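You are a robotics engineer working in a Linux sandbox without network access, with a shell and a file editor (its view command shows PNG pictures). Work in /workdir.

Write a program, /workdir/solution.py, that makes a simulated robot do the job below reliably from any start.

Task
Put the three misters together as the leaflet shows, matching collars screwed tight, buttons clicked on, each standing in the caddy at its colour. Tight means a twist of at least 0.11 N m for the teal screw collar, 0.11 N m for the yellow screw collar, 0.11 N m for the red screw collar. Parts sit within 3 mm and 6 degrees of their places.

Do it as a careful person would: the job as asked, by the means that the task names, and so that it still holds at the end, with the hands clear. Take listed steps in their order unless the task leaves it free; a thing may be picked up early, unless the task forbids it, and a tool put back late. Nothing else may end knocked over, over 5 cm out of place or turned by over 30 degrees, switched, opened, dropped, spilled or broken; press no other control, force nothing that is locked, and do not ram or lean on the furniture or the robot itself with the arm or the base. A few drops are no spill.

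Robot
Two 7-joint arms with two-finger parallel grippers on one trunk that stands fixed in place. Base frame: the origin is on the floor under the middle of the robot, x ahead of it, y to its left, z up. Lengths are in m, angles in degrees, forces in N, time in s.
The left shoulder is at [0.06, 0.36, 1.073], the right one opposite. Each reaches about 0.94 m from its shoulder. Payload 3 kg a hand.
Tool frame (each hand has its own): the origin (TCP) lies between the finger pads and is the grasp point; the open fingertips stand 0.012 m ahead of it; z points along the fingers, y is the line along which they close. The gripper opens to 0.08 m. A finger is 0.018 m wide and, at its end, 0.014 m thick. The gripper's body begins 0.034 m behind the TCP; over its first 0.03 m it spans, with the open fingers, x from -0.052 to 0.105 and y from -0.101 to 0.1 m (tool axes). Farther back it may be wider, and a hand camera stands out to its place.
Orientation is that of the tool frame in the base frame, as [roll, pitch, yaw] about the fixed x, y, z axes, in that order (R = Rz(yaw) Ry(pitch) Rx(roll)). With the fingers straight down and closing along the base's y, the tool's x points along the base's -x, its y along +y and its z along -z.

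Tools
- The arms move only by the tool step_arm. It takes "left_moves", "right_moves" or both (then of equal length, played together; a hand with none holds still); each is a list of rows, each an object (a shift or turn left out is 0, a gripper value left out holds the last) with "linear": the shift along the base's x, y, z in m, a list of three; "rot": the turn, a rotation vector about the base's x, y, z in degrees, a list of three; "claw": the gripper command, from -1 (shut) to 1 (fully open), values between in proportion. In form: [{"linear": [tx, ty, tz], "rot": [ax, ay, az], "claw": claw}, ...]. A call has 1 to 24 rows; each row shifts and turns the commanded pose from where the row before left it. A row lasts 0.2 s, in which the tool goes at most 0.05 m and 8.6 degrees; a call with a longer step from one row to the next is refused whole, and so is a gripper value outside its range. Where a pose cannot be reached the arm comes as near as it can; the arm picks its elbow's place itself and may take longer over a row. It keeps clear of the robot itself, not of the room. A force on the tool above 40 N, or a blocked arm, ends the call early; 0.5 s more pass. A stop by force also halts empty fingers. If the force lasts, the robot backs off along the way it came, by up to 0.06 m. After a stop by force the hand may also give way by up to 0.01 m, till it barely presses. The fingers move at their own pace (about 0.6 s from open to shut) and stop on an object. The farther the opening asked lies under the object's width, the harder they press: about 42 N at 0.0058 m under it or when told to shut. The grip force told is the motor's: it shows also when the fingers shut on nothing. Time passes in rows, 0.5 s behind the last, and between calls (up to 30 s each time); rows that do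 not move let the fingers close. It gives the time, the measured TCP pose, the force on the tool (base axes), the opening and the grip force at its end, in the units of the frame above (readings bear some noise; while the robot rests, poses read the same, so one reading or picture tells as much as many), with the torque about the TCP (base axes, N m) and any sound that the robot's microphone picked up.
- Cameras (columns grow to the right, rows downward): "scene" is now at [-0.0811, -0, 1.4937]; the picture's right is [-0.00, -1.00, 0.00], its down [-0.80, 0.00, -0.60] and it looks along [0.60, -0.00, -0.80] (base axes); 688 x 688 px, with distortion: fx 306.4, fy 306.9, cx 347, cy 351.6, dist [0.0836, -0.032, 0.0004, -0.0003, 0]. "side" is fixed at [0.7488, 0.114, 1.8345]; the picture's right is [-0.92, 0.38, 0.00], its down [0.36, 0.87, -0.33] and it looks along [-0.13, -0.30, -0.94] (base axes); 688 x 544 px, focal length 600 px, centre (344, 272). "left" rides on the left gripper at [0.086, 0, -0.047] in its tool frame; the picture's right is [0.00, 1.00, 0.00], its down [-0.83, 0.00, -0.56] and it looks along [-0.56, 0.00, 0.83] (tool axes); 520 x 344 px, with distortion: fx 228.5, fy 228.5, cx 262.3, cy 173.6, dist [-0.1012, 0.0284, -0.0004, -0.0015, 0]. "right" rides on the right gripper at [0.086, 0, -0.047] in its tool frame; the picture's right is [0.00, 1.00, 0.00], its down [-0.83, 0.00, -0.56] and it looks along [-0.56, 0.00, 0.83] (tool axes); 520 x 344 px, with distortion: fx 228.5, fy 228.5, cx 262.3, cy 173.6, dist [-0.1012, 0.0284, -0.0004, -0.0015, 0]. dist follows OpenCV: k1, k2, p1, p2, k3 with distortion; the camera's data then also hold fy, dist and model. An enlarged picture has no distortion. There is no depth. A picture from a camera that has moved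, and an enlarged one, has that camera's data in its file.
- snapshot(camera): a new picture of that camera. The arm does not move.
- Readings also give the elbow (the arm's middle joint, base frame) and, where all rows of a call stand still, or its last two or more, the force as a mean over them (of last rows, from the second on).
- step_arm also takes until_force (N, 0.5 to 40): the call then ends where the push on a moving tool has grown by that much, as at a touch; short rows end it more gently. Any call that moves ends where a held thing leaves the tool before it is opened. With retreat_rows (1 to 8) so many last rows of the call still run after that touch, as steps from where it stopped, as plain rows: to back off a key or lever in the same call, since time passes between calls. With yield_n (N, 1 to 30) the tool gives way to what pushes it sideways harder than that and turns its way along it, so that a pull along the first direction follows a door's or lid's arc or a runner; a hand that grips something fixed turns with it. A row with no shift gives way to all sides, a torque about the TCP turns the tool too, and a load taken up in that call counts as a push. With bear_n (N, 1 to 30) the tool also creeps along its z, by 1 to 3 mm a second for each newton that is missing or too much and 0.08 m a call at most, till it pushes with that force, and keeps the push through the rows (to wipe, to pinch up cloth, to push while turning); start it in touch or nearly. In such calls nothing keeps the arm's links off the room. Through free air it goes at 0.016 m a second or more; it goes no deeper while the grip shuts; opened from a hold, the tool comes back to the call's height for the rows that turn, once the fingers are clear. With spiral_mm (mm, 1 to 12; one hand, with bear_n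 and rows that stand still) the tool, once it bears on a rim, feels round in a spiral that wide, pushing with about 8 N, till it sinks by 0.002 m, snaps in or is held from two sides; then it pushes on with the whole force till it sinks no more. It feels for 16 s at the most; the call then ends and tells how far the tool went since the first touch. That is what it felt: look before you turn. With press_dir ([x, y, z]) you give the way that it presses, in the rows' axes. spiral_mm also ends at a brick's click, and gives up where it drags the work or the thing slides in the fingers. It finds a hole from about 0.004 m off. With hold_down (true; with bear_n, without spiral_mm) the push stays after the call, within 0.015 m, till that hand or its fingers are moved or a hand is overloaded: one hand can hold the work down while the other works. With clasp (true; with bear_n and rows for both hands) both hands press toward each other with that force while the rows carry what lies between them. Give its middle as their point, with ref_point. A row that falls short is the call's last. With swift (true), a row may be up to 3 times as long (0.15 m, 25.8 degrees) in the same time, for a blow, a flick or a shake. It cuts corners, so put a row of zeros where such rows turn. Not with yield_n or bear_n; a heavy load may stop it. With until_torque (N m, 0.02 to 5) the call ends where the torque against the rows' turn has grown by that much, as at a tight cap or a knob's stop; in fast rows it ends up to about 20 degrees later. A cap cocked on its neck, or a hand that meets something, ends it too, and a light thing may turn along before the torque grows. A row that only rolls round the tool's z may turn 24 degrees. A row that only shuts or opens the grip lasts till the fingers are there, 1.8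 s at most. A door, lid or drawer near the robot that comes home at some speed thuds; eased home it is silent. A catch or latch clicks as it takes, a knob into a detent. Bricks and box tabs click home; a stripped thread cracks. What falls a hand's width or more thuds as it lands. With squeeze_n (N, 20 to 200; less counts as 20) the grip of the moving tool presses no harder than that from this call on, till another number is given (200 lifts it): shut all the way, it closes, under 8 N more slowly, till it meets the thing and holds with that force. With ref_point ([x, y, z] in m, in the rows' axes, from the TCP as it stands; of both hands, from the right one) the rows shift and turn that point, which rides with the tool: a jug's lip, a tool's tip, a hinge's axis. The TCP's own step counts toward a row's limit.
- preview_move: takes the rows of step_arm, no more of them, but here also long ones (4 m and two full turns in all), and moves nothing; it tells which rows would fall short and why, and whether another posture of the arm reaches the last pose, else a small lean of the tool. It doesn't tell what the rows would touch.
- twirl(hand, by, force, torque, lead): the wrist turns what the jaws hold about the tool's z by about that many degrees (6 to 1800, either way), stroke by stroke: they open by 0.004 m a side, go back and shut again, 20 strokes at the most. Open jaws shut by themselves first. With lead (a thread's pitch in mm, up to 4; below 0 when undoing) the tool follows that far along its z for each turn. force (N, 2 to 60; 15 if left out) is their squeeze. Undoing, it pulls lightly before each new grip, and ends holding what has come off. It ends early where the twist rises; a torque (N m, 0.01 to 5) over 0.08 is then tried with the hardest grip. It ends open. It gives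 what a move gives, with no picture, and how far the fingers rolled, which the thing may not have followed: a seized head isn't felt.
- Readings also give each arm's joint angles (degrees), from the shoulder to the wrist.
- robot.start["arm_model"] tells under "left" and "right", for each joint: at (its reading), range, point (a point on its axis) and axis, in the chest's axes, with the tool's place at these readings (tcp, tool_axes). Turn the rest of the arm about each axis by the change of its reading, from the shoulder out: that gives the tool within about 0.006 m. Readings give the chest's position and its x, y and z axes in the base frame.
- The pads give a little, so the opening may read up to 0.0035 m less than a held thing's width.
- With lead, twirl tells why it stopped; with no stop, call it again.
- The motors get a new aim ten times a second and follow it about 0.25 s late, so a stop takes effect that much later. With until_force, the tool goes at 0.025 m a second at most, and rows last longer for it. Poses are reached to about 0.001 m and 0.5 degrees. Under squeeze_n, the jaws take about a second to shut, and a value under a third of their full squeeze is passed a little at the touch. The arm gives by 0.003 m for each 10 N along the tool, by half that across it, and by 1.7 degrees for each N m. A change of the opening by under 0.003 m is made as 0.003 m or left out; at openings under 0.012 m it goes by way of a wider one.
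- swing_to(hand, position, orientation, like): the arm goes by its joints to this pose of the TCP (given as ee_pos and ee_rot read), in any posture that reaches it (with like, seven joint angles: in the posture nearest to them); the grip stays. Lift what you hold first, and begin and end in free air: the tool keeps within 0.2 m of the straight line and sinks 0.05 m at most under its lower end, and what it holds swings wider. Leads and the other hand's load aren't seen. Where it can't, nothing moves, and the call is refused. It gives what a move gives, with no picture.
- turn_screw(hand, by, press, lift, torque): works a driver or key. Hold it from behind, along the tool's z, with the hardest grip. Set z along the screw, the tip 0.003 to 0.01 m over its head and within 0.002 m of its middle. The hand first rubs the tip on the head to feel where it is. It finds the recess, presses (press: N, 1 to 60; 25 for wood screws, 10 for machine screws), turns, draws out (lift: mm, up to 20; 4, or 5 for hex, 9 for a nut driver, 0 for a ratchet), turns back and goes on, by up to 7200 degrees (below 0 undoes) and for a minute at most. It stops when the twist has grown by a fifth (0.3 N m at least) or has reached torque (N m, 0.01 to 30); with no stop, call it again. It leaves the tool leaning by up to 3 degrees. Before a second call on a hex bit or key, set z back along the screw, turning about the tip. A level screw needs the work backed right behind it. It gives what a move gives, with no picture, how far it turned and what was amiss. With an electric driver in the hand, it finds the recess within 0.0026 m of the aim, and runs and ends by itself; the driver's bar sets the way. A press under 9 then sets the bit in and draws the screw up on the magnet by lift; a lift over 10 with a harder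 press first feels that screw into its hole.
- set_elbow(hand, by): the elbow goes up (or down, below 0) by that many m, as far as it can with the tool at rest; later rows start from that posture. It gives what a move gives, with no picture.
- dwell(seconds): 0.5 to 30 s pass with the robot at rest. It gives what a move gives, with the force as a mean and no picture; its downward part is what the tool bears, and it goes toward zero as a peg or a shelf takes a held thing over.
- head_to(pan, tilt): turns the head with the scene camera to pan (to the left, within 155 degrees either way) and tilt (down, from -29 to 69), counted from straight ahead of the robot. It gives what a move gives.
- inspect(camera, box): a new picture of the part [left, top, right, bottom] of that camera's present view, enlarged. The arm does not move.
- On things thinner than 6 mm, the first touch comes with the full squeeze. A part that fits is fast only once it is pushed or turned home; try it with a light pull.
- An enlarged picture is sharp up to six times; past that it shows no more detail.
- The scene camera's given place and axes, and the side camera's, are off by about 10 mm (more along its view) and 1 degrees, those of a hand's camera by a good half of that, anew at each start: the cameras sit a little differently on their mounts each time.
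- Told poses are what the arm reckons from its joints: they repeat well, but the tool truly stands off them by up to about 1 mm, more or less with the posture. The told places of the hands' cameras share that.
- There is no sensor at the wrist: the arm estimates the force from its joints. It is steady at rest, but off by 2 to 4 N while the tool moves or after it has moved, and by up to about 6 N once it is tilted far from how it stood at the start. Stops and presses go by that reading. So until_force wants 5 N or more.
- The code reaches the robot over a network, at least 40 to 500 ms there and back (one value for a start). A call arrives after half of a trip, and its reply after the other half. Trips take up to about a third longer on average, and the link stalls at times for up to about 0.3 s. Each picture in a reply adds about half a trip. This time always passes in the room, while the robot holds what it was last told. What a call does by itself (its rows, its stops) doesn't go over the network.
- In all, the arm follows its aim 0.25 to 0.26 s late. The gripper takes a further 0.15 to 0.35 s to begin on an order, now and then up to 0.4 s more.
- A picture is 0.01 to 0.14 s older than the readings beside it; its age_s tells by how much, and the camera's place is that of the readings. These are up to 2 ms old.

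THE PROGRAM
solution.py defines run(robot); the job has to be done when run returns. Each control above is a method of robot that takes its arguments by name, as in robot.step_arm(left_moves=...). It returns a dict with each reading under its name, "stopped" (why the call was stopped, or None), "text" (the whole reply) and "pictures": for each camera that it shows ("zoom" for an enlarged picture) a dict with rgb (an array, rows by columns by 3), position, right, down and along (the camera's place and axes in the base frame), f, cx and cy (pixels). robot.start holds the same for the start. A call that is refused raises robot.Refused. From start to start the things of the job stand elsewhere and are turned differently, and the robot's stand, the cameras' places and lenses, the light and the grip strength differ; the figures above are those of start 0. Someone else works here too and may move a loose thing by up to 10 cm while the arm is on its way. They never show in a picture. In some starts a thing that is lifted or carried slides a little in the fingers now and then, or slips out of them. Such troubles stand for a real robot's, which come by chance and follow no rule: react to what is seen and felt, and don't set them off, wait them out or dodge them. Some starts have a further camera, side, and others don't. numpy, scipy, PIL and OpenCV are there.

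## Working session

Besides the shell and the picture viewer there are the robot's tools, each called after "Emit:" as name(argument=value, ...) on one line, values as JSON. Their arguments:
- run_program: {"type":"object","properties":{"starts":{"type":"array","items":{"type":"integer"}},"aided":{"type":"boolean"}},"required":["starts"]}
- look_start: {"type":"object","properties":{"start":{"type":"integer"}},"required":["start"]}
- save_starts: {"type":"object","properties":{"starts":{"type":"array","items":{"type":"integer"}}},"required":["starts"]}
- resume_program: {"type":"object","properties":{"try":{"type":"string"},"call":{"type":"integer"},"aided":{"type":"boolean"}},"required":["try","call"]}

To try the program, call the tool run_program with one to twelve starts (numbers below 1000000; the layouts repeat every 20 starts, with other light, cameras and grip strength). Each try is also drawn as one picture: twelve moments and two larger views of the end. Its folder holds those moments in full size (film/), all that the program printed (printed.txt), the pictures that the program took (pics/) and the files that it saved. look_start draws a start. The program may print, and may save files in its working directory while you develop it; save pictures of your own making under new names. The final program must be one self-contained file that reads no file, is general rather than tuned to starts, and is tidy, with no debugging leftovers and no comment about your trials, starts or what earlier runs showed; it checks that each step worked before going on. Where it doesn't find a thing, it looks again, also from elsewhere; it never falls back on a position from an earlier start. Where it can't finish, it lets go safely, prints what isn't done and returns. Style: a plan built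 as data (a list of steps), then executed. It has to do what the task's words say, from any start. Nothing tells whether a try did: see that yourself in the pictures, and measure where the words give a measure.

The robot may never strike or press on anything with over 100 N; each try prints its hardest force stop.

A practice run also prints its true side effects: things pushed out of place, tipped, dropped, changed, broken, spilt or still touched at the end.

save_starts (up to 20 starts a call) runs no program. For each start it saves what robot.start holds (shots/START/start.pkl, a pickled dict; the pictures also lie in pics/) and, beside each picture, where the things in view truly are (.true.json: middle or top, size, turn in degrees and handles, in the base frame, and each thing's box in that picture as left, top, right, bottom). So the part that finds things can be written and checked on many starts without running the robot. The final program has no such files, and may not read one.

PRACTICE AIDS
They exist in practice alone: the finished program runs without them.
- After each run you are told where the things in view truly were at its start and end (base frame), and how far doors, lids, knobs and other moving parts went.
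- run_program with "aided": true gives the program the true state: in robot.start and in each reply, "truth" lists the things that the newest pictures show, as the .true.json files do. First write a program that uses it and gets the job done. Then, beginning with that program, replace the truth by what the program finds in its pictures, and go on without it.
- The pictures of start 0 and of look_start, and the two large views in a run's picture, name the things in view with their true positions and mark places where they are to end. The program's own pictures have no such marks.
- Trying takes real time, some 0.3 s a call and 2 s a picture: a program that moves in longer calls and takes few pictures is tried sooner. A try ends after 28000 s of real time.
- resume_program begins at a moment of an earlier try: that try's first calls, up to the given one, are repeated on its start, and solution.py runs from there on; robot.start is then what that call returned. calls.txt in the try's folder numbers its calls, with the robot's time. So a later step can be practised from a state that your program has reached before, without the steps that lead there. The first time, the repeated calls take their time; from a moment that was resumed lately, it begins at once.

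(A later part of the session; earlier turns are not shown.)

```bash
cd /workdir && cat src/f_arm.py src/g_bench.py
```

```text
# ---------------------------------------------------------------------------- the arms

class Link:
    """The robot's controls, its latest readings and what it has heard."""

    def __init__(self, robot):
        self.robot, self.state, self.heard = robot, robot.start, ""

    def call(self, control, **arguments):
        try:
            reply = getattr(self.robot, control)(**arguments)
        except self.robot.Refused as refusal:
            raise Trouble(f"{control} was refused: {refusal}") from refusal
        if "left_ee_pos" in reply:
            self.state = reply
        self.heard += str(reply.get("heard") or "")
        return reply


class Arm:
    def __init__(self, link, side):
        self.link, self.side = link, side
        self.sign = 1 if side == "left" else -1
        self.shoulder = np.array([0.06, 0.36 * self.sign, 1.073])
        self.rest = Pose(np.array([0.35, 0.50 * self.sign, 1.22]), 0.0)
        self.heading, self.camera, self.hold = 0.0, None, None

    def reading(self, name):
        return np.array(self.link.state[f"{self.side}_{name}"], float)

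    @property
    def tcp(self):
        return self.reading("ee_pos")

    @property
    def axes(self):
        return Rotation.from_euler("xyz", self.reading("ee_rot"), degrees=True).as_matrix()

    @property
    def opening(self):
        return float(self.reading("opening"))

    @property
    def pose(self):
        axes = self.axes
        heading = self.heading + wrap(bearing(axes[:, 1]) - 90 - self.heading)
        return Pose(self.tcp, heading, np.degrees(np.arctan2(axes[:, 2] @ level(heading), -axes[2, 2])))

    def headings(self, point):
        """The headings that the last joint allows over this point, in clockwise order."""
        return np.sort(bearing(point - self.shoulder) + self.sign * np.arange(-195, 106, 10))[::-1]

    def wrists(self, tcps, axes):
        """Where the wrist is for these places and axes of the tool."""
        along = axes[:, :, 2]
        span = tcps - 0.207 * along - self.shoulder
        return self.shoulder + span - 0.088 * unit(span - (span * along).sum(1, keepdims=True) * along)

    def stretch(self, tcps, axes):
        return np.linalg.norm(self.wrists(tcps, axes) - self.shoulder, axis=1)

    def step(self, rows, **options):
        """Play any number of rows, up to the first stop."""
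        for first in range(0, len(rows), 20):
            part = rows[first:first + 20]
            reply = self.link.call("step_arm", **{f"{self.side}_moves": part}, **options)
            planned = self.heading + sum(row.get("rot", (0, 0, 0))[2] for row in part)
            self.heading = (self.heading + planned) / 2 if reply.get("stopped") else planned
            self.heading = self.pose.heading
            if reply.get("stopped"):
                break
        return reply

    def move(self, goal, stride=0.04):
        """Go straight to goal through free air."""
        for _ in range(4):
            tcp, axes, rows = self.tcp, self.axes, []
            if np.linalg.norm(tcp - goal.tcp) < 2.5 * MM and np.linalg.norm(turn_between(axes, goal.axes)) < 1.2:
                return
            for pose in self.pose.towards(goal, stride, 7.5):
                rows.append({"linear": (pose.tcp - tcp).tolist(), "rot": turn_between(axes, pose.axes).tolist()})
                tcp, axes = pose.tcp, pose.axes
            stopped = self.step(rows).get("stopped")
            if stopped:
                raise Trouble(f"the {self.side} arm was stopped: {stopped}")
        raise Trouble(f"the {self.side} arm does not reach {np.round(goal.tcp, 3)}")

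    def settle(self, goal, point=(0.0, 0.0, 0.0)):
        """Go to goal so exactly that this point of the tool is right, seen from above."""
        self.move(goal, 0.015)
        for _ in range(4):
            error = goal.tcp + goal.axes @ point - self.tcp - self.axes @ point
            if np.hypot(*error[:2]) < 0.3 * MM:
                return
            self.step([{"linear": error.tolist()}])

    def touch(self, z):
        """Sink to height z, or until something is felt twice at one height. True if it was."""
        felt = np.inf
        for _ in range(12):
            depth = self.tcp[2] - z
            if depth < 0.8 * MM:
                return False
            count = int(depth / (2 * MM if depth < 0.025 else 5 * MM)) + 1
            if self.step([{"linear": [0, 0, -depth / count]}] * count, until_force=5.5).get("stopped"):
                if felt - self.tcp[2] < 1.0 * MM:
                    break
                felt = self.tcp[2]
        return True

    def bear(self, force, rows):
        return self.step(rows, bear_n=force, press_dir=[0, 0, -1])

    def roll(self, angle, centre):
        """Rows that turn the hand about the upright through centre."""
        lever = at_height(self.tcp - centre, 0.0)
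        if np.linalg.norm(lever) < 0.5 * MM and abs(self.pose.tilt) < 0.8:
            count = int(abs(angle) / 18) + 1
            return [{"rot": [0, 0, angle / count]}] * count
        count = int(abs(angle) / 8) + 1
        places = [turn([0, 0, angle * k / count]) @ lever for k in range(count + 1)]
        return [{"linear": shift.tolist(), "rot": [0, 0, angle / count]} for shift in np.diff(places, axis=0)]

    def open(self, width):
        if abs(self.opening - width) > 2 * MM:
            self.step([{"claw": min(width / 0.04 - 1, 1.0)}])

    def shut(self, width):
        """Grip, and make sure that something of this width is held."""
        self.step([{"claw": -1.0}])
        if not self.grips(width):
            raise Trouble(f"the {self.side} hand shut to {self.opening / MM:.1f} mm, not to {width / MM:.0f} mm")

    def grips(self, width):
        return -3.5 * MM < self.opening - width < 1.5 * MM

    def look(self, points=None, margin=0.008):
        """A picture at rest: the whole view, or enlarged around these points."""
        self.link.call("dwell", seconds=0.5)
        if points is None:
            picture = self.link.call("snapshot", camera=self.side)["pictures"][self.side]
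            self.camera = self.camera or Camera(picture, self.tcp, self.axes)
        else:
            points = points.reshape(-1, 3)
            whole = View(self.camera.picture, self.camera, self.tcp, self.axes, self.opening)
            pixels, size = whole.project(points), np.array(whole.open.shape[::-1])
            extent = np.ptp(pixels, axis=0) + 2 * margin * whole.scale(points.mean(0))
            extent = size * np.clip((extent / size).max(), 1 / 5, 1)
            corner = np.clip((pixels.min(0) + pixels.max(0) - extent) / 2, 0, size - extent)
            box = [int(n) for n in (*corner, *(corner + extent))]
            picture = self.link.call("inspect", camera=self.side, box=box)["pictures"]["zoom"]
        return View(picture, self.camera, self.tcp, self.axes, self.opening)


# ---------------------------------------------------------------------------- what is on the table

@dataclass(frozen=True)
class Kind:
    """A kind of part. Over, near and seat are heights of its foot on the way to its place."""
    name: str
    shape: Shape        # as it shows where it waits
    whole: Shape        # as it shows in the hand
    width: float        # where it is gripped
    tips: float         # the height of the fingertips over its foot
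    rise: float         # the lift that takes it clear of where it waits
    over: float         # clear above its place
    near: float         # just before it can touch
    seat: float         # where it comes to rest
    play: float         # a touch further than this from the seat is something else

    @property
    def opening(self):
        return self.width + 0.011

    def grip(self, foot, heading, tilt):
        return Pose(foot + (self.tips + finger_drop(tilt)) * UP, heading, tilt)


def finger_drop(tilt):
    """How far the fingertips reach below the TCP."""
    return 0.0123 * np.cos(np.radians(tilt)) + 0.0088 * abs(np.sin(np.radians(tilt)))


BOTTLES = Kind("bottle", BOTTLE, BOTTLE, 0.022, 0.0867, 0.03, TABLE + 0.052, TABLE + 0.038, CADDY_FLOOR, 0.007)
PUMPS = Kind("pump", PUMP, WHOLE_PUMP, 0.012, 0.0037, 0.105, TABLE + 0.214, TABLE + 0.142, TABLE + 0.107, 0.007)
COLLARS = Kind("collar", COLLAR, COLLAR, 0.029, 0.003, 0.03, TABLE + 0.150, TABLE + 0.121, TABLE + 0.100, 0.0035)
BUTTONS = Kind("button", BUTTON, BUTTON, 0.016, 0.003, 0.03, TABLE + 0.152, TABLE + 0.137, TABLE + 0.124, 0.0035)
MISTERS = Kind("body", SHOULDERS, MISTER, 0.029, 0.090, 0.044, TABLE + 0.052, TABLE + 0.038, CADDY_FLOOR, 0.007)
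COLLAR_HOME = TABLE + 0.095


@dataclass(eq=False)
class Part:
    """One part of the mister of this colour. Its foot is None while it is not known.

    Once the collar is screwed down, the bottle stands for all three as the mister's body.
    """
    kind: Kind
    colour: str
    foot: np.ndarray = None
    fitted: bool = False
    last_seen: np.ndarray = None

    @property
    def surface(self):
        return {"pump": "speck", "button": "dark"}.get(self.kind.name, self.colour)

    def lose(self, place):
        self.foot, self.fitted, self.last_seen = None, False, place

    def __str__(self):
        return f"the {self.colour} mister's {self.kind.name}"


@dataclass
class Hold:
    """How a hand holds a part: the foot's offset from the TCP at the tilt that keeps it upright."""
    part: Part
    offset: np.ndarray
    tilt: float

    @property
    def kind(self):
        return self.part.kind

    def pose(self, foot, heading):
        return Pose(foot - turn([0, 0, heading]) @ self.offset, heading, self.tilt)

    @property
    def point(self):
        """The foot in the tool frame."""
        return attitude(0, self.tilt).T @ self.offset

    @property
    def points(self):
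        """Points all over the part, in the tool frame."""
        return (self.offset + self.kind.whole.rings().reshape(-1, 3)) @ attitude(0, self.tilt)

    def refit(self, view):
        """Measure in a picture how the part sits in the fingers, in which it may have slid."""
        def pose(x):
            axes = view.axes @ (turn([x[4], 0, 0]) @ attitude(0, x[3])).T
            return view.tcp + axes @ x[:3], axes

        best = (-1.0, None, 0.0)
        for slide in np.array([(0, 0, 0), (0, 0, -4), (-4, 0, -2), (4, 0, -2), (0, 0, -8)]) * MM:
            x, share = align([view], lambda v, x: self.kind.whole.outline(v, *pose(x)), pose,
                             (*self.offset + slide, self.tilt, 0), (2 * MM, 0.4 * MM, 2 * MM, 2.0, 0.4), 0.004)
            merit = share - 0.04 * slide.any()
            if merit > best[0]:
                best = (merit, x, share)
            if share > 0.9:
                break
        _, x, share = best
        if share > FAIR_FIT:
            self.offset, self.tilt = attitude(0, x[3]) @ view.axes.T @ (pose(x)[0] - view.tcp), x[3]
        return share


class Bench:
    """Where everything was last seen."""

    def __init__(self):
        self.caddy = self.stand = self.leaflet = None
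        self.parts = {(kind, colour): Part(kind, colour)
                      for kind in (BOTTLES, PUMPS, COLLARS, BUTTONS) for colour in COLOURS}
        self.bare, self.elbow_room = np.zeros((0, 3)), np.zeros(0)
        self.doubted, self.kept_clear = [], []

    def part(self, kind, colour):
        return self.parts[BOTTLES if kind is MISTERS else kind, colour]

    @property
    def known(self):
        return [part for part in self.parts.values() if part.foot is not None]

    def loose(self, *kinds):
        return [part for part in self.known if part.kind in kinds and not part.fitted]

    def mister(self, colour):
        return [part for part in self.known if part.fitted and part.colour == colour]

    def around(self, point):
        """The parts that are fitted on the upright through this point."""
        return [part for part in self.known if part.fitted and apart(part.foot, point) < 0.012]

    def join(self, colour):
        self.part(BOTTLES, colour).kind = MISTERS
        self.part(PUMPS, colour).foot = self.part(COLLARS, colour).foot = None

    def axis(self, colour):
        """A point on the axis of that mister."""
        bottle = self.part(BOTTLES, colour)
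        return bottle.foot if bottle.fitted else self.caddy.hole(colour)

    def slot(self, colour):
        """Where that mister's pump hangs in the stand."""
        middle, heading = self.stand
        return at_height(middle + (COLOURS.index(colour) - 1) * PUMP_PITCH * level(heading), TABLE + STAND_SIZE[2])

    def fixtures(self):
        blocks = leaflet_blocks(*self.leaflet) if self.leaflet else []
        if self.caddy:
            blocks.append(Block(self.caddy.middle - HOLE_BACK * level(self.caddy.heading + 90),
                                TABLE + CADDY_SIZE[2], 0.0, np.array(CADDY_SIZE[:2]) / 2, self.caddy.heading))
        if self.stand:
            middle, heading = self.stand
            blocks += [Block(middle, TABLE + height, 0.002, (STAND_SIZE[0] / 2, width / 2), heading)
                       for width, height in ((STAND_SIZE[1], 0.012), (STAND_TOP_WIDTH, STAND_SIZE[2]))]
        return blocks

    def blocks(self, skip=()):
        return self.fixtures() + [block for part in self.known if part not in skip
                                  for block in round_blocks(part.kind.shape, part.foot)]

    def filled(self):
        """Where the bottles and the pumps will be in the end."""
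        return {part: at_height(self.caddy.hole(part.colour), part.kind.seat) for part in self.loose(BOTTLES, PUMPS)}

    @contextmanager
    def supposing(self, feet):
        """For planning ahead: these parts count as being at these places, or as gone."""
        real = {part: part.foot for part in feet}
        for part, foot in feet.items():
            part.foot = foot
        try:
            yield
        finally:
            for part, foot in real.items():
                part.foot = foot

    @staticmethod
    def hide(view, parts):
        for part in parts:
            view.cover(part.foot + part.kind.shape.rings().reshape(-1, 3))

    def hide_in_front(self, view, point, skip):
        """Mark the parts that stand between the camera and this point."""
        self.hide(view, [part for part in self.known if part not in skip and apart(part.foot, point) > 0.015
                         and apart(part.foot, view.eye) < apart(point, view.eye)])

    def find_caddy(self, views):
        chart = Chart(views)
        score, middle, heading = chart.caddy()
        if score < 0.35:
            raise Trouble("the caddy is not to be seen")
        if self.caddy is None:
            self.caddy = Caddy(middle, *chart.dabs(middle, heading))
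        elif apart(middle, self.caddy.middle) > 0.008 or abs(wrap(2 * (heading - self.caddy.heading))) > 12:
            self.move_caddy([*middle[:2], self.caddy.heading + wrap(2 * (heading - self.caddy.heading)) / 2])

    def move_caddy(self, numbers):
        holes = {colour: self.caddy.hole(colour) for colour in COLOURS}
        self.caddy.place(numbers)
        for colour in COLOURS:
            for part in self.mister(colour):
                part.foot = part.foot + self.caddy.hole(colour) - holes[colour]

    def find_stand(self, chart):
        score, middle, heading = chart.stand()
        if score < 0.35:
            raise Trouble("the drying stand is not to be seen")
        if self.stand:
            heading = self.stand[1] + wrap(2 * (heading - self.stand[1])) / 2
        self.stand = middle, heading
        for colour in COLOURS:
            if not self.part(PUMPS, colour).fitted:
                self.part(PUMPS, colour).foot = self.slot(colour)

    def find_tall_things(self, views):
        chart, self.leaflet = Chart(views), None
        self.find_stand(chart)
        self.find_loose(chart, BOTTLES)
        cloud = feature_cloud(views)
        unknown = np.min([block.beside(cloud) for block in self.blocks()], 0) > 0.012
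        self.leaflet = find_leaflet(cloud[unknown], self.caddy.middle)

    def unfitted(self, *kinds):
        return [self.part(kind, colour) for kind in kinds for colour in COLOURS if not self.part(kind, colour).fitted]

    def find_loose(self, chart, kind):
        """Give each loose part of this kind the likeliest place that is not taken."""
        for part in self.unfitted(kind):
            part.foot = None
        for part in self.unfitted(kind):
            score = chart.likeness(kind.name, part.colour)
            score -= np.maximum(np.linalg.norm(chart.grid[..., :2] - self.caddy.middle[:2], axis=2) - 0.36, 0) * 3
            for block in self.blocks():
                score[block.beside(chart.grid) < 0.6 * kind.shape.radius] = -1
            for surface, place in self.doubted:
                score -= 0.3 * (surface == part.surface) * (Block(place, 0).beside(chart.grid) < 0.012)
            best, place = chart.peaks(score, 1)[0]
            part.foot = place if best > 0.2 else None

    def read(self, views):
        """Bring everything up to date from the pictures of a survey."""
        self.find_caddy(views)
        chart = Chart(views)
        self.find_stand(chart)
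        for part in self.unfitted(COLLARS, BUTTONS):
            part.foot = None
        self.find_loose(chart, BOTTLES)
        views = [view.copy() for view in views]
        for view in views:
            self.hide(view, [part for part in self.known if part.kind in (BOTTLES, MISTERS)])
        chart = Chart(views)
        self.find_loose(chart, COLLARS)
        self.find_loose(chart, BUTTONS)
        self.find_bare(chart)

    def find_bare(self, chart):
        """The bare places on the table, and how far each is from tall things that are not the job's."""
        strange = chart.ring(chart.layer("pale", 0.08), 0, 0.015) < 0.12
        for block in self.blocks():
            strange &= block.beside(chart.grid) > 0.03
        distance = cv2.distanceTransform((~strange).astype(np.uint8), cv2.DIST_L2, 5) * chart.CELL
        bare = chart.ring(chart.layer("pale", 0.0), 0, 0.04)[::6, ::6] > 0.85
        self.bare, self.elbow_room = chart.grid[::6, ::6][bare] + TABLE * UP, distance[::6, ::6][bare]

    def free_spot(self, arm, part):
        """A bare place on the table, well away from other things and easy to reach."""
        if len(self.bare) == 0:
            raise Trouble("no bare place on the table is known")
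        with self.supposing(self.filled()):
            later = self.blocks([part])
        room = np.min([block.beside(self.bare) - 0.4 * min(block.top - TABLE, 0.1)
                       for block in self.blocks([part]) + later + self.kept_clear], 0)
        far = np.max([np.linalg.norm(self.bare - at_height(self.caddy.middle, TABLE), axis=1) - 0.2,
                      np.linalg.norm(self.bare - at_height(arm.shoulder, TABLE), axis=1) - 0.68], 0)
        room = np.minimum(room, self.elbow_room - 0.11)
        return self.bare[(np.minimum(room, 0.05) - 0.3 * np.maximum(far, 0)).argmax()]
```

```bash
cd /workdir && cat src/h_job.py
```

```text
# ---------------------------------------------------------------------------- moving about

class Hands:
    """Both arms at the bench: choosing grips, finding ways, looking, picking up and putting down."""

    def __init__(self, robot):
        self.link, self.bench = Link(robot), Bench()
        self.arms = [Arm(self.link, "right"), Arm(self.link, "left")]
        self.chance, self.variety = np.random.default_rng(0), 0.0
        self.views = []

    def other(self, arm):
        return self.arms[arm is self.arms[0]]

    def room(self, arm, tcps, axes, opening, skip):
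        """The least room round the hand and the wrist in each of these poses."""
        own, slack = hand_points(opening)
        points = np.concatenate([tcps[:, None] + own @ axes.transpose(0, 2, 1), arm.wrists(tcps, axes)[:, None]], 1)
        return least_gap(points, np.r_[slack, 0.07], self.bench.blocks(skip))

    def costs(self, arm, kind, foot, rise, tilts, skip):
        """How awkward each grip of a part at foot is, by tilt and heading; inf where it cannot be."""
        headings = arm.headings(foot)
        tcps, axes = stacked([kind.grip(foot, heading, tilt) for tilt in tilts for heading in headings])
        low, looking, high = (self.room(arm, tcps + z * UP, axes, kind.opening, skip) for z in (0, LOOK_RISE, 0.11))
        room = np.minimum(low, looking)
        stretch = np.maximum(arm.stretch(tcps, axes), arm.stretch(tcps + rise * UP, axes))
        middle = foot + max(kind.shape.height - 0.03, 0.004) * UP
        eyes = tcps + LOOK_RISE * UP + axes @ arm.camera.mount()[0]
        sight = middle + np.linspace(0.12, 1, 12)[:, None] * (eyes - middle)[:, None]
        hidden = ramp(least_gap(sight, 0.0, self.bench.blocks(skip)), 0.016, 0.0)
        cost = (10 * ramp(room, 8 * MM, 0.0) + 1.5 * ramp(np.minimum(looking, high), 0.03, 0.0)
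                + 5 * ramp(stretch, 0.675, FULL_STRETCH) ** 2 + 3 * hidden)
        cost = np.where((room > 1.5 * MM) & (stretch < FULL_STRETCH), cost, np.inf).reshape(len(tilts), -1)
        return (cost + np.abs(np.linspace(-0.5, 0.5, len(headings))) + np.abs(tilts)[:, None] / 20
                + self.variety * self.chance.random(cost.shape))

    def seat_costs(self, arm, kind, colour, tilts):
        """The costs of putting a part into its mister. A collar also wants room to turn."""
        foot = at_height(self.bench.axis(colour), COLLAR_HOME if kind is COLLARS else kind.seat)
        skip = self.bench.mister(colour) + [self.bench.part(kind, colour)]
        cost = self.costs(arm, kind, foot, kind.over - foot[2], tilts, skip)
        return cost + 4 * (1 - free_turn(cost) / 300) if kind is COLLARS else cost

    def choose(self, part, tilts, onward):
        """The best arm and grip for a part, given the costs onward(arm) of putting it down."""
        best = (np.inf, None, None)
        for arm in self.arms:
            rise = max(LOOK_RISE, part.kind.rise)
            cost = self.costs(arm, part.kind, part.foot, rise, tilts, [part, *self.bench.around(part.foot)])
            cost = cost + onward(arm).min(1, keepdims=True) + 0.5 * (apart(arm.tcp, arm.rest.tcp) < 0.02)
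            i, j = np.unravel_index(cost.argmin(), cost.shape)
            if cost[i, j] < best[0]:
                best = (cost[i, j], arm, part.kind.grip(part.foot, arm.headings(part.foot)[j], tilts[i]))
        return best

    def travel(self, arm, goal):
        """Go to goal: up, across at the lowest height that clears everything, and down."""
        start = arm.pose
        if apart(start.tcp, goal.tcp) < 0.01 and np.linalg.norm(turn_between(start.axes, goal.axes)) < 5:
            return arm.move(goal)
        ends = [self.way_out(arm, end) for end in (start, goal)]
        vias = [[]]
        for middle in np.outer((0.5, 0.4), at_height(start.tcp + goal.tcp, 0.0)):
            limits = np.sort(arm.headings(middle))[[0, -1]]
            vias.append([Pose(middle, np.clip(end.heading, *limits), end.tilt) for end in ends])
        most, best = 0.008, None
        for z, via in itertools.product(np.arange(min(start.tcp[2], goal.tcp[2]), 1.24, 0.015), vias):
            corners = [start, ends[0], *(pose.above(z) for pose in (ends[0], *via, ends[1])), ends[1], goal]
            room = self.room_along(arm, corners)
            if room > most + 1 * MM:
                most, best = room, corners
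            if room > 0.018:
                break
        if best is None:
            raise Trouble(f"the {arm.side} arm has no clear way to {np.round(goal.tcp, 3)}")
        for pose in best[1:]:
            arm.move(pose, 0.025 if arm.hold else 0.04)

    def way_out(self, arm, end):
        """This pose, or one beside it, from which the hand is free to rise."""
        most, best = -np.inf, end
        for size, way in [(0, 0), *itertools.product((0.03, 0.06, 0.09), range(0, 360, 45))]:
            pose = end.shifted(size * level(way))
            room = self.room_along(arm, [end, pose, pose.above(TABLE + 0.22)])
            if room > most + 2 * MM:
                most, best = room, pose
            if room > 0.018:
                break
        return best

    def room_along(self, arm, corners):
        """The least room for hand and load on this way. Near its ends less is asked for."""
        tcps, axes = stacked([pose for a, b in itertools.pairwise(corners) for pose in a.towards(b, 0.015, 8)])
        to_end = np.minimum(*(np.linalg.norm(tcps - end.tcp, axis=1) for end in (corners[0], corners[-1])))
        if arm.stretch(tcps, axes)[to_end > 1 * MM].max(initial=0) > FULL_STRETCH + 3 * MM:
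            return -np.inf
        skip = [arm.hold.part] if arm.hold else []
        room = self.room(arm, tcps, axes, arm.opening, skip)
        if arm.hold:
            load = tcps[:, None] + arm.hold.points[::4] @ axes.transpose(0, 2, 1)
            room = np.minimum(room, least_gap(load, 6 * MM, self.bench.blocks(skip)))
        return (room + 0.016 * ramp(to_end, 0.06, 0.0)).min()

    def park(self, arm):
        self.travel(arm, arm.rest)

    # ---- looking

    def sweep(self, arm, points=None):
        """Pictures from all round, of the work area or of these points, a little different each time."""
        self.park(self.other(arm))
        arm.open(0.08)
        views = []
        for *tcp, heading, tilt in SURVEY[arm.side]:
            heading += 4 * self.variety * self.chance.uniform(-1, 1)
            with suppress(Trouble):
                self.travel(arm, Pose(np.array(tcp), heading, tilt))
                views.append(arm.look(points, 0.03))
        if len(views) < 3:
            raise Trouble(f"the {arm.side} hand cannot get to look at the table")
        return views

    def calibrate(self, arm, views):
        """Correct this arm's camera on the caddy, first from afar and then from near."""
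        bench = self.bench
        arm.camera.white = measure_white(views)
        if bench.caddy is None:
            bench.find_caddy(views)
        calibrate(views, bench.caddy, 0.018)
        first = not self.other(arm).camera
        if first:
            bench.find_tall_things(views)
        span = at_height(bench.caddy.middle - arm.shoulder, 0.0)
        tcp = at_height(arm.shoulder + unit(span) * min(np.linalg.norm(span), 0.74), TABLE + 0.165)
        near = []
        for roll in (60, -40, -140):
            pose = Pose(tcp, bearing(span) + arm.sign * roll)
            if self.room(arm, *stacked([pose]), arm.opening, ())[0] > 0.01:
                self.travel(arm, pose)
                near.append(arm.look(bench.caddy.points))
        if calibrate(views + near, bench.caddy, 0.003) < GOOD_FIT:
            raise Trouble(f"the {arm.side} camera's pictures do not agree on the caddy")
        arm.camera.calibrated = True
        if first:
            bench.find_tall_things(views)

    def survey(self):
        views = []
        for arm in self.arms:
            own = self.sweep(arm)
            if not arm.camera.calibrated:
                self.calibrate(arm, own)
            views += own
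        self.bench.read(views)
        self.views = views

    def view_of(self, arm, points, skip, margin=0.01):
        view = arm.look(points, margin)
        self.bench.hide_in_front(view, points.reshape(-1, 3).mean(0), skip)
        if arm.hold:
            view.cover(arm.tcp + arm.hold.points @ arm.axes.T)
        return view

    def sight(self, arm, part):
        """Measure where a part is, from near."""
        shape = part.kind.shape
        view = self.view_of(arm, part.foot + shape.rings(), [part])
        foot, share = fit_upright(view, shape, part.foot, 0.009)
        painted = part.kind is PUMPS or paint_share(view, shape, foot, part.surface) > 0.25
        if share < (FAIR_FIT if part.fitted else GOOD_FIT) or not painted:
            self.bench.doubted.append((part.surface, part.foot))
            raise Trouble(f"{part} is not where it was seen")
        part.foot = at_height(foot, part.foot[2])

    # ---- picking up and putting down

    def pick(self, arm, part, grip):
        if arm is None:
            raise Trouble(f"no hand has room to take {part}")
        self.park(self.other(arm))
        kind, part.last_seen = part.kind, part.foot
        arm.open(kind.opening)
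        self.travel(arm, grip.shifted(LOOK_RISE * UP))
        self.sight(arm, part)
        self.close_on(arm, part, kind.grip(part.foot, grip.heading, grip.tilt))
        part.fitted = False
        self.lift(arm, part.foot[2] + kind.rise)

    def close_on(self, arm, part, grip, lean=0.0):
        """Sink onto a part and grip it. It leans by so many degrees along the hand's heading."""
        if self.room(arm, *stacked([grip]), part.kind.opening, [part, *self.bench.around(part.foot)])[0] < 1 * MM:
            raise Trouble(f"there is no room to grip {part}")
        arm.settle(grip.above(arm.tcp[2]))
        if arm.touch(grip.tcp[2]) and arm.tcp[2] > grip.tcp[2] + 2.5 * MM:
            raise Trouble(f"the hand met something over {part}")
        arm.settle(Pose(at_height(grip.tcp, arm.tcp[2]), grip.heading, grip.tilt))
        arm.shut(part.kind.width)
        tilt = arm.pose.tilt + lean
        arm.hold = Hold(part, attitude(0, tilt) @ arm.axes.T @ (part.foot - arm.tcp) * (1, 0, 1), tilt)

    @staticmethod
    def foot_in(arm):
        return arm.tcp + arm.axes @ arm.hold.point

    def lift(self, arm, height):
        """Raise what is held till its foot is at this height."""
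        arm.move(arm.pose.shifted((height - self.foot_in(arm)[2]) * UP), 0.015)

    @staticmethod
    def inspect_hold(arm):
        hold = arm.hold
        if not arm.grips(hold.kind.width):
            raise Trouble(f"{hold.part} has left the hand")
        if hold.refit(arm.look(arm.tcp + hold.points @ arm.axes.T)) < 0.3:
            raise Trouble(f"{hold.part} does not sit in the fingers as it should")

    def lower(self, arm, heading, stops):
        """Lower what is held, with its foot through these places. True if it rests at the last."""
        hold = arm.hold
        for foot in stops:
            last = foot is stops[-1]
            goal = hold.pose(foot, heading)
            arm.settle(Pose(at_height(goal.tcp, arm.tcp[2]), heading, hold.tilt), hold.point)
            if arm.touch(goal.tcp[2] - 5 * MM * last):
                break
        if not arm.grips(hold.kind.width):
            raise Trouble(f"{hold.part} has left the hand")
        return -4.0 * MM < self.foot_in(arm)[2] - stops[-1][2] < hold.kind.play

    @staticmethod
    def release(arm, foot, fitted=False):
        """Let go of what is held, whose foot now rests at this place, and rise."""
        part, arm.hold = arm.hold.part, None
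        part.foot, part.fitted, part.last_seen = foot, fitted, foot
        arm.open(part.kind.opening)
        arm.move(arm.pose.shifted(LOOK_RISE * UP), 0.015)

    @staticmethod
    def best_heading(arm, foot, costs):
        headings = arm.headings(foot)
        cost = costs[0] + np.abs(headings - arm.pose.heading) / 500
        if not np.isfinite(cost.min()):
            raise Trouble(f"the {arm.side} hand has no room at {np.round(foot, 3)}")
        return headings[cost.argmin()]

    def put_down(self, arm, foot):
        """Stand what is held on a free place."""
        hold, rise = arm.hold, arm.hold.kind.rise
        costs = self.costs(arm, hold.kind, foot, rise, [hold.tilt], [hold.part, *self.bench.around(foot)])
        heading = self.best_heading(arm, foot, costs)
        self.travel(arm, hold.pose(foot + rise * UP, heading))
        self.inspect_hold(arm)
        if not self.lower(arm, heading, [foot + rise / 3 * UP, foot]):
            raise Trouble(f"{hold.part} met something on the way down")
        self.release(arm, foot)

    def set_free(self, arm):
        """Sink as far as the hand has room or till what it holds rests on something, and open."""
        part, pose, arm.hold = arm.hold.part, arm.pose, None
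        part.lose(arm.tcp)
        if arm.opening > 2 * MM:
            depths = np.arange(0, pose.tcp[2] - TABLE, 4 * MM)
            room = self.room(arm, *stacked([pose.shifted(-depth * UP) for depth in depths]), part.kind.opening, ())
            arm.touch(pose.tcp[2] - depths[max(np.argmax(room < 2 * MM) - 1, 0)])
            arm.open(part.kind.opening)


def stacked(poses):
    """The places and the axes of these poses as two arrays."""
    angles = [(-pose.tilt, pose.heading) for pose in poses]
    axes = Rotation.from_euler("yz", angles, degrees=True).as_matrix() * (-1, 1, -1)
    return np.array([pose.tcp for pose in poses]), axes


def free_turn(costs):
    """For each grip, the degrees that the hand can turn clockwise from it."""
    free = np.zeros(costs.shape)
    for j in range(costs.shape[1] - 2, -1, -1):
        free[:, j] = np.where(costs[:, j + 1] < AWKWARD, free[:, j + 1] + 10, 0)
    return free
```

```bash
cd /workdir && cat src/i_job.py src/j_plan.py; cat tmp/build.sh tmp/dbg.py tmp/ed.py
```

```text
# ---------------------------------------------------------------------------- the job

class Job(Hands):
    """The steps of the leaflet."""

    def __init__(self, robot):
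        super().__init__(robot)
        self.turned = dict.fromkeys(COLOURS, 0.0)

    def aside(self, part):
        """The best arm and grip for moving a part to a free place."""
        return self.choose(part, STEEP_TILTS, lambda arm: self.costs(
            arm, part.kind, self.bench.free_spot(arm, part), 0.03, STEEP_TILTS, [part]))

    def move_aside(self, part):
        _, arm, grip = self.aside(part)
        self.pick(arm, part, grip)
        self.put_down(arm, self.bench.free_spot(arm, part))

    def bring_out(self, part, cost_as_it_is):
        """Move an awkwardly placed part to a free place, and before it what stands in the way."""
        bench, worthwhile = self.bench, cost_as_it_is - AWKWARD
        if cost_as_it_is < 2 * AWKWARD:
            return
        if self.aside(part)[0] >= worthwhile:
            others = [other for other in bench.loose(BOTTLES, COLLARS, BUTTONS) if other is not part]
            with bench.supposing(dict.fromkeys(others)):
                cost, _, grip = self.aside(part)
            if cost >= worthwhile:
                return
            own, slack = hand_points(part.kind.opening)
            points = grip.tcp + own @ grip.axes.T + np.array([0 * UP, LOOK_RISE * UP])[:, None]
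            bench.kept_clear.append(Block(part.foot, TABLE, 0.12))
            for other in others:
                gaps = [block.gap(points, slack).min() for block in round_blocks(other.kind.shape, other.foot)]
                if min(gaps) < 8 * MM:
                    self.move_aside(other)
        self.move_aside(part)

    def make_room(self):
        """Bring out the small parts that the bottles would shut in once they are in the caddy."""
        for part in self.bench.loose(COLLARS, BUTTONS):
            with self.bench.supposing(self.bench.filled()):
                later = self.aside(part)[0]
            self.bring_out(part, later)

    def straight(self, part, colour):
        """The best arm and grip for taking a part straight to that mister."""
        return self.choose(part, TILTS, lambda arm: self.seat_costs(arm, part.kind, colour, TILTS))

    def fetch(self, kind, colour):
        """Pick a part up so that it can go into its mister, by way of a free place if need be."""
        part = self.bench.part(kind, colour)
        if kind is BUTTONS:
            easiest = min(self.bench.loose(kind), key=lambda p: self.straight(p, colour)[0], default=part)
            part.foot, easiest.foot = easiest.foot, part.foot
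        if part.foot is None:
            raise Trouble(f"{part} is not to be seen")
        if kind not in (PUMPS, MISTERS):
            self.bring_out(part, self.straight(part, colour)[0])
        _, arm, grip = self.straight(part, colour)
        self.pick(arm, part, grip)
        return arm

    def sight_hole(self, arm, colour):
        caddy = self.bench.caddy
        view = self.view_of(arm, caddy.points, [arm.hold.part])
        self.bench.hide(view, [part for c in COLOURS if c != colour for part in self.bench.mister(c)])
        numbers, share = align([view], Caddy.outline, Caddy.pose, caddy.numbers, (0.004, 0.004, 2), 0.005)
        if share < GOOD_FIT:
            raise Trouble("the caddy is not where it was seen")
        self.bench.move_caddy(numbers)
        return caddy.hole(colour)

    def sight_mister(self, arm, colour, shapes, rise=0.1 * MM):
        """Measure the places of these shapes, each given with its height, on a mister's axis."""
        feet = [at_height(self.bench.axis(colour), z) for _, z in shapes]
        points = np.vstack([foot + shape.rings() for (shape, _), foot in zip(shapes, feet)])
        view = self.view_of(arm, points, [arm.hold.part] if arm.hold else [], 0.006)
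        fits = [fit_upright(view, shape, foot, 0.004, rise) for (shape, _), foot in zip(shapes, feet)]
        if min(share for _, share in fits) < FAIR_FIT:
            raise Trouble(f"the {colour} mister does not look as it should")
        return [foot for foot, _ in fits]

    def aim(self, arm, colour):
        """Where the held part's axis has to be to go home."""
        kind = arm.hold.kind
        if kind in (BOTTLES, MISTERS):
            return self.sight_hole(arm, colour)
        shapes = {PUMPS: [(NECK, CADDY_FLOOR)], COLLARS: [(NECK, CADDY_FLOOR), (PUMP, PUMPS.seat)],
                  BUTTONS: [(CAPPED, COLLAR_HOME)]}[kind]
        return np.mean(self.sight_mister(arm, colour, shapes), 0)

    @staticmethod
    def shun(arm, point):
        """An extra cost on the headings near the present one, to see and try from another side."""
        return 2.0 * (np.abs(arm.headings(point) - arm.pose.heading) < 50)

    def insert(self, arm, colour):
        """Lower what is held onto its seat in the mister. Returns the place of its foot."""
        hold, kind = arm.hold, arm.hold.kind
        for tried in range(3):
            axis = self.bench.axis(colour)
            costs = self.seat_costs(arm, kind, colour, [hold.tilt])
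            heading = self.best_heading(arm, axis, costs + self.shun(arm, axis) * bool(tried))
            self.travel(arm, hold.pose(at_height(axis, kind.over), heading))
            self.inspect_hold(arm)
            try:
                axis = self.aim(arm, colour)
            except Trouble as trouble:
                why = trouble
                continue
            if self.lower(arm, heading, [at_height(axis, kind.near), at_height(axis, kind.seat)]):
                return at_height(axis, kind.seat)
            why = "it met something on the way"
            self.lift(arm, kind.over)
        raise Trouble(f"{hold.part} does not go home: {why}")

    def confirm(self, arm, part, shapes):
        """See, from other sides if need be, that a part is in its place; else it is lost."""
        colour, axis = part.colour, part.foot
        for tried in range(3):
            with suppress(Trouble):
                if tried:
                    costs = self.seat_costs(arm, BUTTONS, colour, [0])
                    heading = self.best_heading(arm, axis, costs + self.shun(arm, axis))
                    self.travel(arm, BUTTONS.grip(at_height(axis, BUTTONS.over), heading, 0))
                return self.sight_mister(arm, colour, shapes)
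        part.lose(axis)
        raise Trouble(f"{part} is not in its place")

    def stand_bottle(self, colour):
        bottle = self.bench.part(BOTTLES, colour)
        arm = self.fetch(BOTTLES, colour)
        self.release(arm, self.insert(arm, colour), fitted=True)
        bottle.foot = at_height(self.confirm(arm, bottle, [(NECK, CADDY_FLOOR)])[0], CADDY_FLOOR)

    def drop_in_pump(self, colour):
        """Put a pump in, and set it anew if it sits off the middle of the neck."""
        pump = self.bench.part(PUMPS, colour)
        for _ in range(3):
            arm = self.fetch(PUMPS, colour)
            self.release(arm, self.insert(arm, colour), fitted=True)
            neck, foot = self.confirm(arm, pump, [(NECK, CADDY_FLOOR), (PUMP, PUMPS.seat)])
            pump.foot = at_height(foot, PUMPS.seat)
            if apart(neck, foot) < 1.6 * MM:
                break

    def stroke(self, arm, colour):
        """Press on the held collar and turn it clockwise as far as the hand can go."""
        axis, pose = self.foot_in(arm), arm.pose
        headings = arm.headings(axis)
        index = np.abs(headings - pose.heading).argmin()
        angle = free_turn(self.seat_costs(arm, COLLARS, colour, [pose.tilt]) - 4)[0, index]
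        angle = min(angle, max(THREAD_TURN - self.turned[colour], 60))
        arm.bear(SCREW_PRESS, [{}] * 4)
        if angle:
            arm.bear(SCREW_PRESS, arm.roll(-angle, axis))
        self.turned[colour] += pose.heading - arm.pose.heading
        arm.bear(1, [{}] * 3)
        self.release(arm, self.foot_in(arm), fitted=True)

    def start_collar(self, colour):
        if self.bench.part(COLLARS, colour).fitted:
            return
        arm = self.fetch(COLLARS, colour)
        collar = arm.hold.part
        collar.foot, collar.fitted = self.insert(arm, colour), True
        self.stroke(arm, colour)

    def take_collar(self, colour):
        """Grip a collar on its mister, at the start of the longest turn that a hand can make."""
        collar = self.bench.part(COLLARS, colour)
        choices = []
        for arm in self.arms:
            cost = self.seat_costs(arm, COLLARS, colour, TILTS) + 0.5 * (apart(arm.tcp, arm.rest.tcp) < 0.02)
            i, j = np.unravel_index(cost.argmin(), cost.shape)
            choices.append((cost[i, j], arm, arm.headings(collar.foot)[j], TILTS[i]))
        cost, arm, heading, tilt = min(choices, key=lambda choice: choice[0])
        if not np.isfinite(cost):
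            raise Trouble(f"no hand has room at {collar}")
        self.park(self.other(arm))
        arm.open(COLLARS.opening)
        self.travel(arm, COLLARS.grip(collar.foot, heading, tilt).shifted(LOOK_RISE * UP))
        foot, = self.sight_mister(arm, colour, [(capped(PUMPS.seat - collar.foot[2]), collar.foot[2])], 0.5 * MM)
        collar.foot = foot
        self.close_on(arm, collar, COLLARS.grip(foot, heading, tilt))
        return arm

    def screw_down(self, colour):
        """Turn a collar stroke by stroke till it has run down its thread."""
        collar = self.bench.part(COLLARS, colour)
        for _ in range(20):
            self.stroke(self.take_collar(colour), colour)
            if self.turned[colour] > THREAD_TURN - 20 and collar.foot[2] < COLLAR_HOME + 2 * MM:
                return self.bench.join(colour)
        raise Trouble(f"{collar} does not run down its thread")

    def twist(self, arm):
        """Turn the collar against the bottle in the other hand till it is tight.

        The torque readings drift while the arms move but are steady at rest, so the twist
        is measured as the change in them when the other hand lets go of the bottle.
        """
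        def reading():
            return (arm.reading("ft_torque")[2] - helper.reading("ft_torque")[2]) / 2

        helper, start, proofs = self.other(arm), arm.pose, 0
        for _ in range(60):
            helper.shut(2 * BOTTLE.radius)
            if start.heading - arm.pose.heading > 75:
                arm.open(COLLARS.opening)
                arm.settle(Pose(arm.tcp, start.heading, start.tilt))
                arm.shut(COLLARS.width)
            if arm.step([{"rot": [0, 0, -5]}]).get("stopped") or not arm.grips(COLLARS.width):
                raise Trouble("the collar could not be twisted")
            held = reading()
            helper.open(2 * BOTTLE.radius + 0.008)
            proofs += held - reading() > TIGHT
            if proofs == 2:
                return
        raise Trouble("the collar turns without getting tight")

    def twist_in_both_hands(self, arm):
        """Hold the mister up, bring the other hand to its bottle, twist, and take that hand away."""
        helper, hold = self.other(arm), arm.hold
        meeting = hold.pose(np.array([0.55, 0.05 * arm.sign, TABLE + 0.245]), -30 * arm.sign)
        self.travel(arm, meeting)
        self.inspect_hold(arm)
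        arm.settle(hold.pose(self.foot_in(arm), meeting.heading))
        heading = 70 * arm.sign
        body = Pose(self.foot_in(arm) + 0.028 * UP - 0.003 * level(heading), heading, 90.0)
        way = [helper.rest, Pose(np.array([0.55, 0.35 * helper.sign, 1.15]), heading, 30.0),
               body.shifted(-0.15 * level(heading)), body.shifted(-0.04 * level(heading))]
        helper.open(0.08)
        passed = []
        try:
            for pose in way:
                helper.move(pose)
                passed.append(pose)
            helper.settle(body)
            self.twist(arm)
        finally:
            helper.open(0.08)
            for pose in passed[::-1]:
                helper.move(pose)

    def tighten(self, colour):
        """Lift the mister by its collar, twist it tight and stand it back."""
        body = self.bench.part(MISTERS, colour)
        arm = self.fetch(MISTERS, colour)
        self.twist_in_both_hands(arm)
        self.release(arm, self.insert(arm, colour), fitted=True)
        body.foot = at_height(self.confirm(arm, body, [(CAPPED, COLLAR_HOME)])[0], CADDY_FLOOR)

    def click_button(self, colour):
        button = self.bench.part(BUTTONS, colour)
        arm = self.fetch(BUTTONS, colour)
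        self.link.heard = ""
        foot = self.insert(arm, colour)
        for force in (16, 26):
            if "snap" not in self.link.heard:
                arm.bear(force, [{}] * 6)
        arm.bear(1, [{}] * 3)
        if "snap" not in self.link.heard:
            self.lift(arm, BUTTONS.over)
            raise Trouble(f"{button} did not click")
        self.release(arm, foot, fitted=True)
        self.confirm(arm, button, [(BUTTON, BUTTONS.seat - MM)])

    def put_away(self, arm):
        """Free a hand: a mister goes into its hole, a pump back to where it was, the rest onto the table."""
        part = arm.hold.part
        if part.fitted:
            self.release(arm, part.foot, fitted=True)
        elif part.kind is MISTERS:
            self.release(arm, self.insert(arm, part.colour), fitted=True)
        else:
            self.put_down(arm, part.foot if part.kind is PUMPS else self.bench.free_spot(arm, part))

    def let_go(self):
        """Put away what the hands hold and raise them."""
        for arm in self.arms:
            for _ in range(2):
                with suppress(Trouble):
                    if arm.hold and arm.grips(arm.hold.kind.width):
                        self.put_away(arm)
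            with suppress(Trouble):
                if arm.hold:
                    self.set_free(arm)
                arm.open(min(arm.opening + 0.008, 0.08))
                arm.move(arm.pose.above(TABLE + 0.16), 0.02)


# ---------------------------------------------------------------------------- the plan

@dataclass(frozen=True)
class Step:
    text: str
    action: object
    colour: str = None
    optional: bool = False


def for_each(*steps):
    return [Step(text.format(colour), action, colour) for colour in COLOURS for text, action in steps]


PLAN = [
    Step("find the caddy and the parts", Job.survey),
    Step("bring out small parts that would be shut in", Job.make_room, optional=True),
    *for_each(("stand the {} bottle in the caddy", Job.stand_bottle)),
    *for_each(("put a pump into the {} bottle", Job.drop_in_pump)),
    Step("look for the collars and buttons again", Job.survey, optional=True),
    *for_each(("start the {} collar on its thread", Job.start_collar),
              ("screw the {} collar down", Job.screw_down),
              ("twist the {} collar tight", Job.tighten)),
    *for_each(("click a button onto the {} mister", Job.click_button)),
]


def attempt(job, step):
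    """Do a step, looking round afresh after each failure. True if it worked."""
    for tried in range(ATTEMPTS):
        job.variety = 0.7 * tried
        try:
            if tried and step.action is not Job.survey:
                job.survey()
            step.action(job, *[step.colour] * bool(step.colour))
            return True
        except Trouble as trouble:
            print(f"{step.text}: {trouble}")
            job.let_go()
    return False


def run(robot):
    job, undone = Job(robot), []
    for step in PLAN:
        blocked = any(earlier.colour in (step.colour, None) for earlier in undone)
        if (blocked or not attempt(job, step)) and not step.optional:
            undone.append(step)
    for arm in job.arms:
        with suppress(Trouble):
            job.park(arm)
    for step in undone:
        print(f"Not done: {step.text}")
    if not undone:
        print("All three misters are put together and stand in the caddy.")
#!/bin/bash
cd /workdir; if [ "$1" = clean ]; then cat src/*.py > solution.py; else cat src/*.py tmp/dbg.py > solution.py; fi; python -c "import solution" && wc -l solution.py


# DEV HOOKS
import pickle as _pk, sys as _sys, traceback as _tb
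np.set_printoptions(precision=1,suppress=True,linewidth=200)
LOG=[]; _J={}; _T={}
_OUT=open('log.txt','w') if __name__!='solution' else None
def print(*a,**k): __import__('builtins').print(*a,file=_OUT,flush=True)
def _say(*a): print('%7.1f'%_J['job'].link.state['time_s'],*a)
def _caller():
    f=_sys._getframe(2); n=[]
    while f and len(n)<6:
        if not f.f_code.co_name.startswith(('_','<')): n.append(f.f_code.co_name)
        f=f.f_back
    return n
_call=Link.call
def _c(self,control,**k):
    r=_call(self,control,**k)
    if r.get('stopped') and 'until_force' not in k: _say('STOP',control,r['stopped'])
    if r.get('heard'): _say('HEARD',r['heard'])
    return r
Link.call=_c
_look=Arm.look
def _l(self,points=None,margin=.008):
    v=_look(self,points,margin); st=self.link.state
    P=dict(jpg=cv2.imencode('.jpg',v.rgb,[cv2.IMWRITE_JPEG_QUALITY,98,cv2.IMWRITE_JPEG_SAMPLING_FACTOR,cv2.IMWRITE_JPEG_SAMPLING_FACTOR_444])[1],f=v.focal[0],fy=v.focal[1],cx=v.centre[0]+.5,cy=v.centre[1]+.5,dist=v.dist)
    P.update(cam=self.side,tag=[n for n in _caller() if n!='view_of'][0],tcp=v.tcp,axes=v.axes,open=v.opening,truth=st.get('truth'),t=st['time_s'],corr=self.camera.correction.copy(),white=self.camera.white,mount=(self.camera.place,self.camera.axes),fits=[],hold=self.hold and (self.hold.kind.name,self.hold.offset.copy(),self.hold.tilt))
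    v.log=P; v.index=len(LOG); LOG.append(P); return v
Arm.look=_l
def _near(view,p,word=None):
    T=[t for t in view.log['truth'] or [] if 'foot_top_z' in t and (word is None or word in t['name'])]
    if not T: return ''
    t=min(T,key=lambda t:apart(t['centre'],p)); return 'true %s d %s z %s tilt %s'%(t['name'],(np.array(t['centre'][:2])-p[:2])*1e3,t['foot_top_z'],t.get('tilt'))
_NAMES={id(v):k for k,v in list(globals().items()) if isinstance(v,Shape)}
_WORD={'NECK':'bottle','BOTTLE':'bottle','PUMP':'pump','COLLAR':'collar','BUTTON':'button','CAPPED':'pump','MISTER':'bottle','WHOLE_PUMP':'pump','SHOULDERS':'bottle'}
_align=align
def align(views,outline,pose,start,spread,reach,correction=lambda x:None):
    x,share=_align(views,outline,pose,start,spread,reach,correction)
    if len(views)==1 and hasattr(views[0],'log'):
        v=views[0]; o,R=pose(x); px=v.project(o+outline(v,x)[0]@R.T); v.log['fits'].append(dict(start=np.array(start),x=x,share=share,px=px[sample(v.open,px)>.99])); v.log['mask']=cv2.imencode('.png',(v.open*255).astype(np.uint8))[1]
        if outline is Caddy.outline: _say('  #%d caddy %.2f shift'%(v.index,share),(x-start)*[1e3,1e3,1])
    elif len(x)==9: _say('  calib %.2f'%share,x*[1e3,1e3,1,1e3,1e3,1e3,10,10,10])
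    return x,share
_fu=fit_upright
def fit_upright(view,shape,foot,reach,rise=.1*MM):
    x,share=_fu(view,shape,foot,reach,rise); n=_NAMES.get(id(shape),'CAPPED'); view.log['fits'][-1]['shape']=n
    _say('  #%d %s %.2f'%(view.index,n,share),x*1e3,'shift',(x-foot)*1e3,_near(view,x,_WORD.get(n))); return x,share
_ps=paint_share
def paint_share(view,shape,foot,surface):
    p=_ps(view,shape,foot,surface); _say('     paint %.2f'%p); return p
_refit=Hold.refit
def _r(self,view):
    o,t=self.offset.copy(),self.tilt; s=_refit(self,view); foot=view.tcp+view.axes@self.point
    _say('  #%d hold %s %.2f'%(view.index,self.kind.name,s),o*1e3,'d',(self.offset-o)*1e3,'dtilt %.1f'%(self.tilt-t),'z %.1f'%(foot[2]*1e3),_near(view,foot,_WORD[_NAMES[id(self.kind.whole)]])); return s
Hold.refit=_r
def _wrap(cls,name,after):
    f=getattr(cls,name)
    def _g(self,*a,**k):
        r=f(self,*a,**k); after(self,r,*a); return r
    setattr(cls,name,_g)
_pick=Hands.pick
def _p(s,arm,part,grip): _say('pick',part,arm.side,int(grip.heading),grip.tilt); _pick(s,arm,part,grip)
Hands.pick=_p
_wrap(Hands,'lower',lambda s,r,arm,h,stops:_say('  lower',r,'h %d'%h,(s.foot_in(arm)-stops[-1])*1e3,arm.reading('wrist_force')))
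_wrap(Hands,'close_on',lambda s,r,arm,*a:_say('  grip',arm.side,'%.1f'%(arm.opening*1e3),arm.hold.offset*1e3,'F %.0f'%arm.reading('grip_force')))
_wrap(Job,'stroke',lambda s,r,arm,c:_say('  stroke',int(s.turned[c]),'z %.1f'%(s.bench.part(COLLARS,c).foot[2]*1e3),arm.reading('joint angles')[6]))
_TW=[]
def _rel(s,arm):
    if not s.link.robot.start.get('truth'): return ''
    c=arm.hold.part.colour; T=s.link.robot.snapshot(camera=s.other(arm).side).get('truth') or []
    y={t['name'].split()[-1]:t.get('yaw') for t in T if t['name'].startswith(c) and t['name'].split()[-1] in('bottle','collar')}
    try: return 'rel %.0f'%wrap(y['collar']-y['bottle'])
    except Exception: return str(y)
_twist=Job.twist
def _tw(s,arm):
    a=_rel(s,arm); h=arm.pose.heading; helper=s.other(arm); op=helper.open
    def rd(): return (arm.reading('ft_torque')[2]-helper.reading('ft_torque')[2])/2
    def o(w): b=rd(); op(w); _TW.append(b-rd())
    helper.open=o
    try: _twist(s,arm)
    finally: del helper.open; _say('  twist',np.round(np.array(_TW)*100).astype(int),a,_rel(s,arm),'hand %.0f'%(arm.pose.heading-h)); _TW.clear()
Job.twist=_tw
def _rd(b,r,views):
    T={}
    for v in views:
        for t in v.log['truth'] or []: T[t['name'],tuple(np.round(t['centre'],2))]=t
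    class _V: log=dict(truth=list(T.values()))
    _say('read caddy',b.caddy.numbers*[1e3,1e3,1],'stand',b.stand,'leaflet',b.leaflet and (b.leaflet[0]*1e3,b.leaflet[1]),'bare',len(b.bare))
    for p in b.parts.values():
        if not p.fitted:
            n='' if p.foot is None else _near(_V,p.foot,p.kind.name.replace('body','bottle')); print('        ',p,None if p.foot is None else p.foot*1e3,n.split(' z ')[0])
_wrap(Bench,'read',_rd)
def _lose(p,r,place):
    j=_J['job']; _say('LOST',p,place*1e3,[round(a.opening*1e3,1) for a in j.arms])
    if j.link.robot.start.get('truth'):
        for t in j.link.robot.snapshot(camera='scene').get('truth') or []:
            if p.kind.name.replace('body','bottle') in t['name']: print('       ',t['name'],np.array(t['centre'])*1e3,t.get('foot_top_z'),t.get('tilt'))
_wrap(Part,'lose',_lose)
_init=Job.__init__
def _i(self,robot): _init(self,robot); _J['job']=self
Job.__init__=_i
_attempt=attempt
def attempt(job,step):
    _say('==',step.text); r=_attempt(job,step); _pk.dump(LOG,open('log.pkl','wb')); return r
_run=run
def run(robot):
    try: _run(robot)
    except Exception: print(_tb.format_exc())
    finally: _pk.dump(LOG,open('log.pkl','wb')); _say('end')
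def sub(f,a,b,n=1):
    f='/workdir/'+f; s=open(f).read(); assert a in s,(f,a); open(f,'w').write(s.replace(a,b) if n==0 else s.replace(a,b,n))
def cut(f,a,b,new):
    f='/workdir/'+f; s=open(f).read(); i=s.index(a); j=s.index(b,i) if b else len(s); open(f,'w').write(s[:i]+new+s[j:])
```

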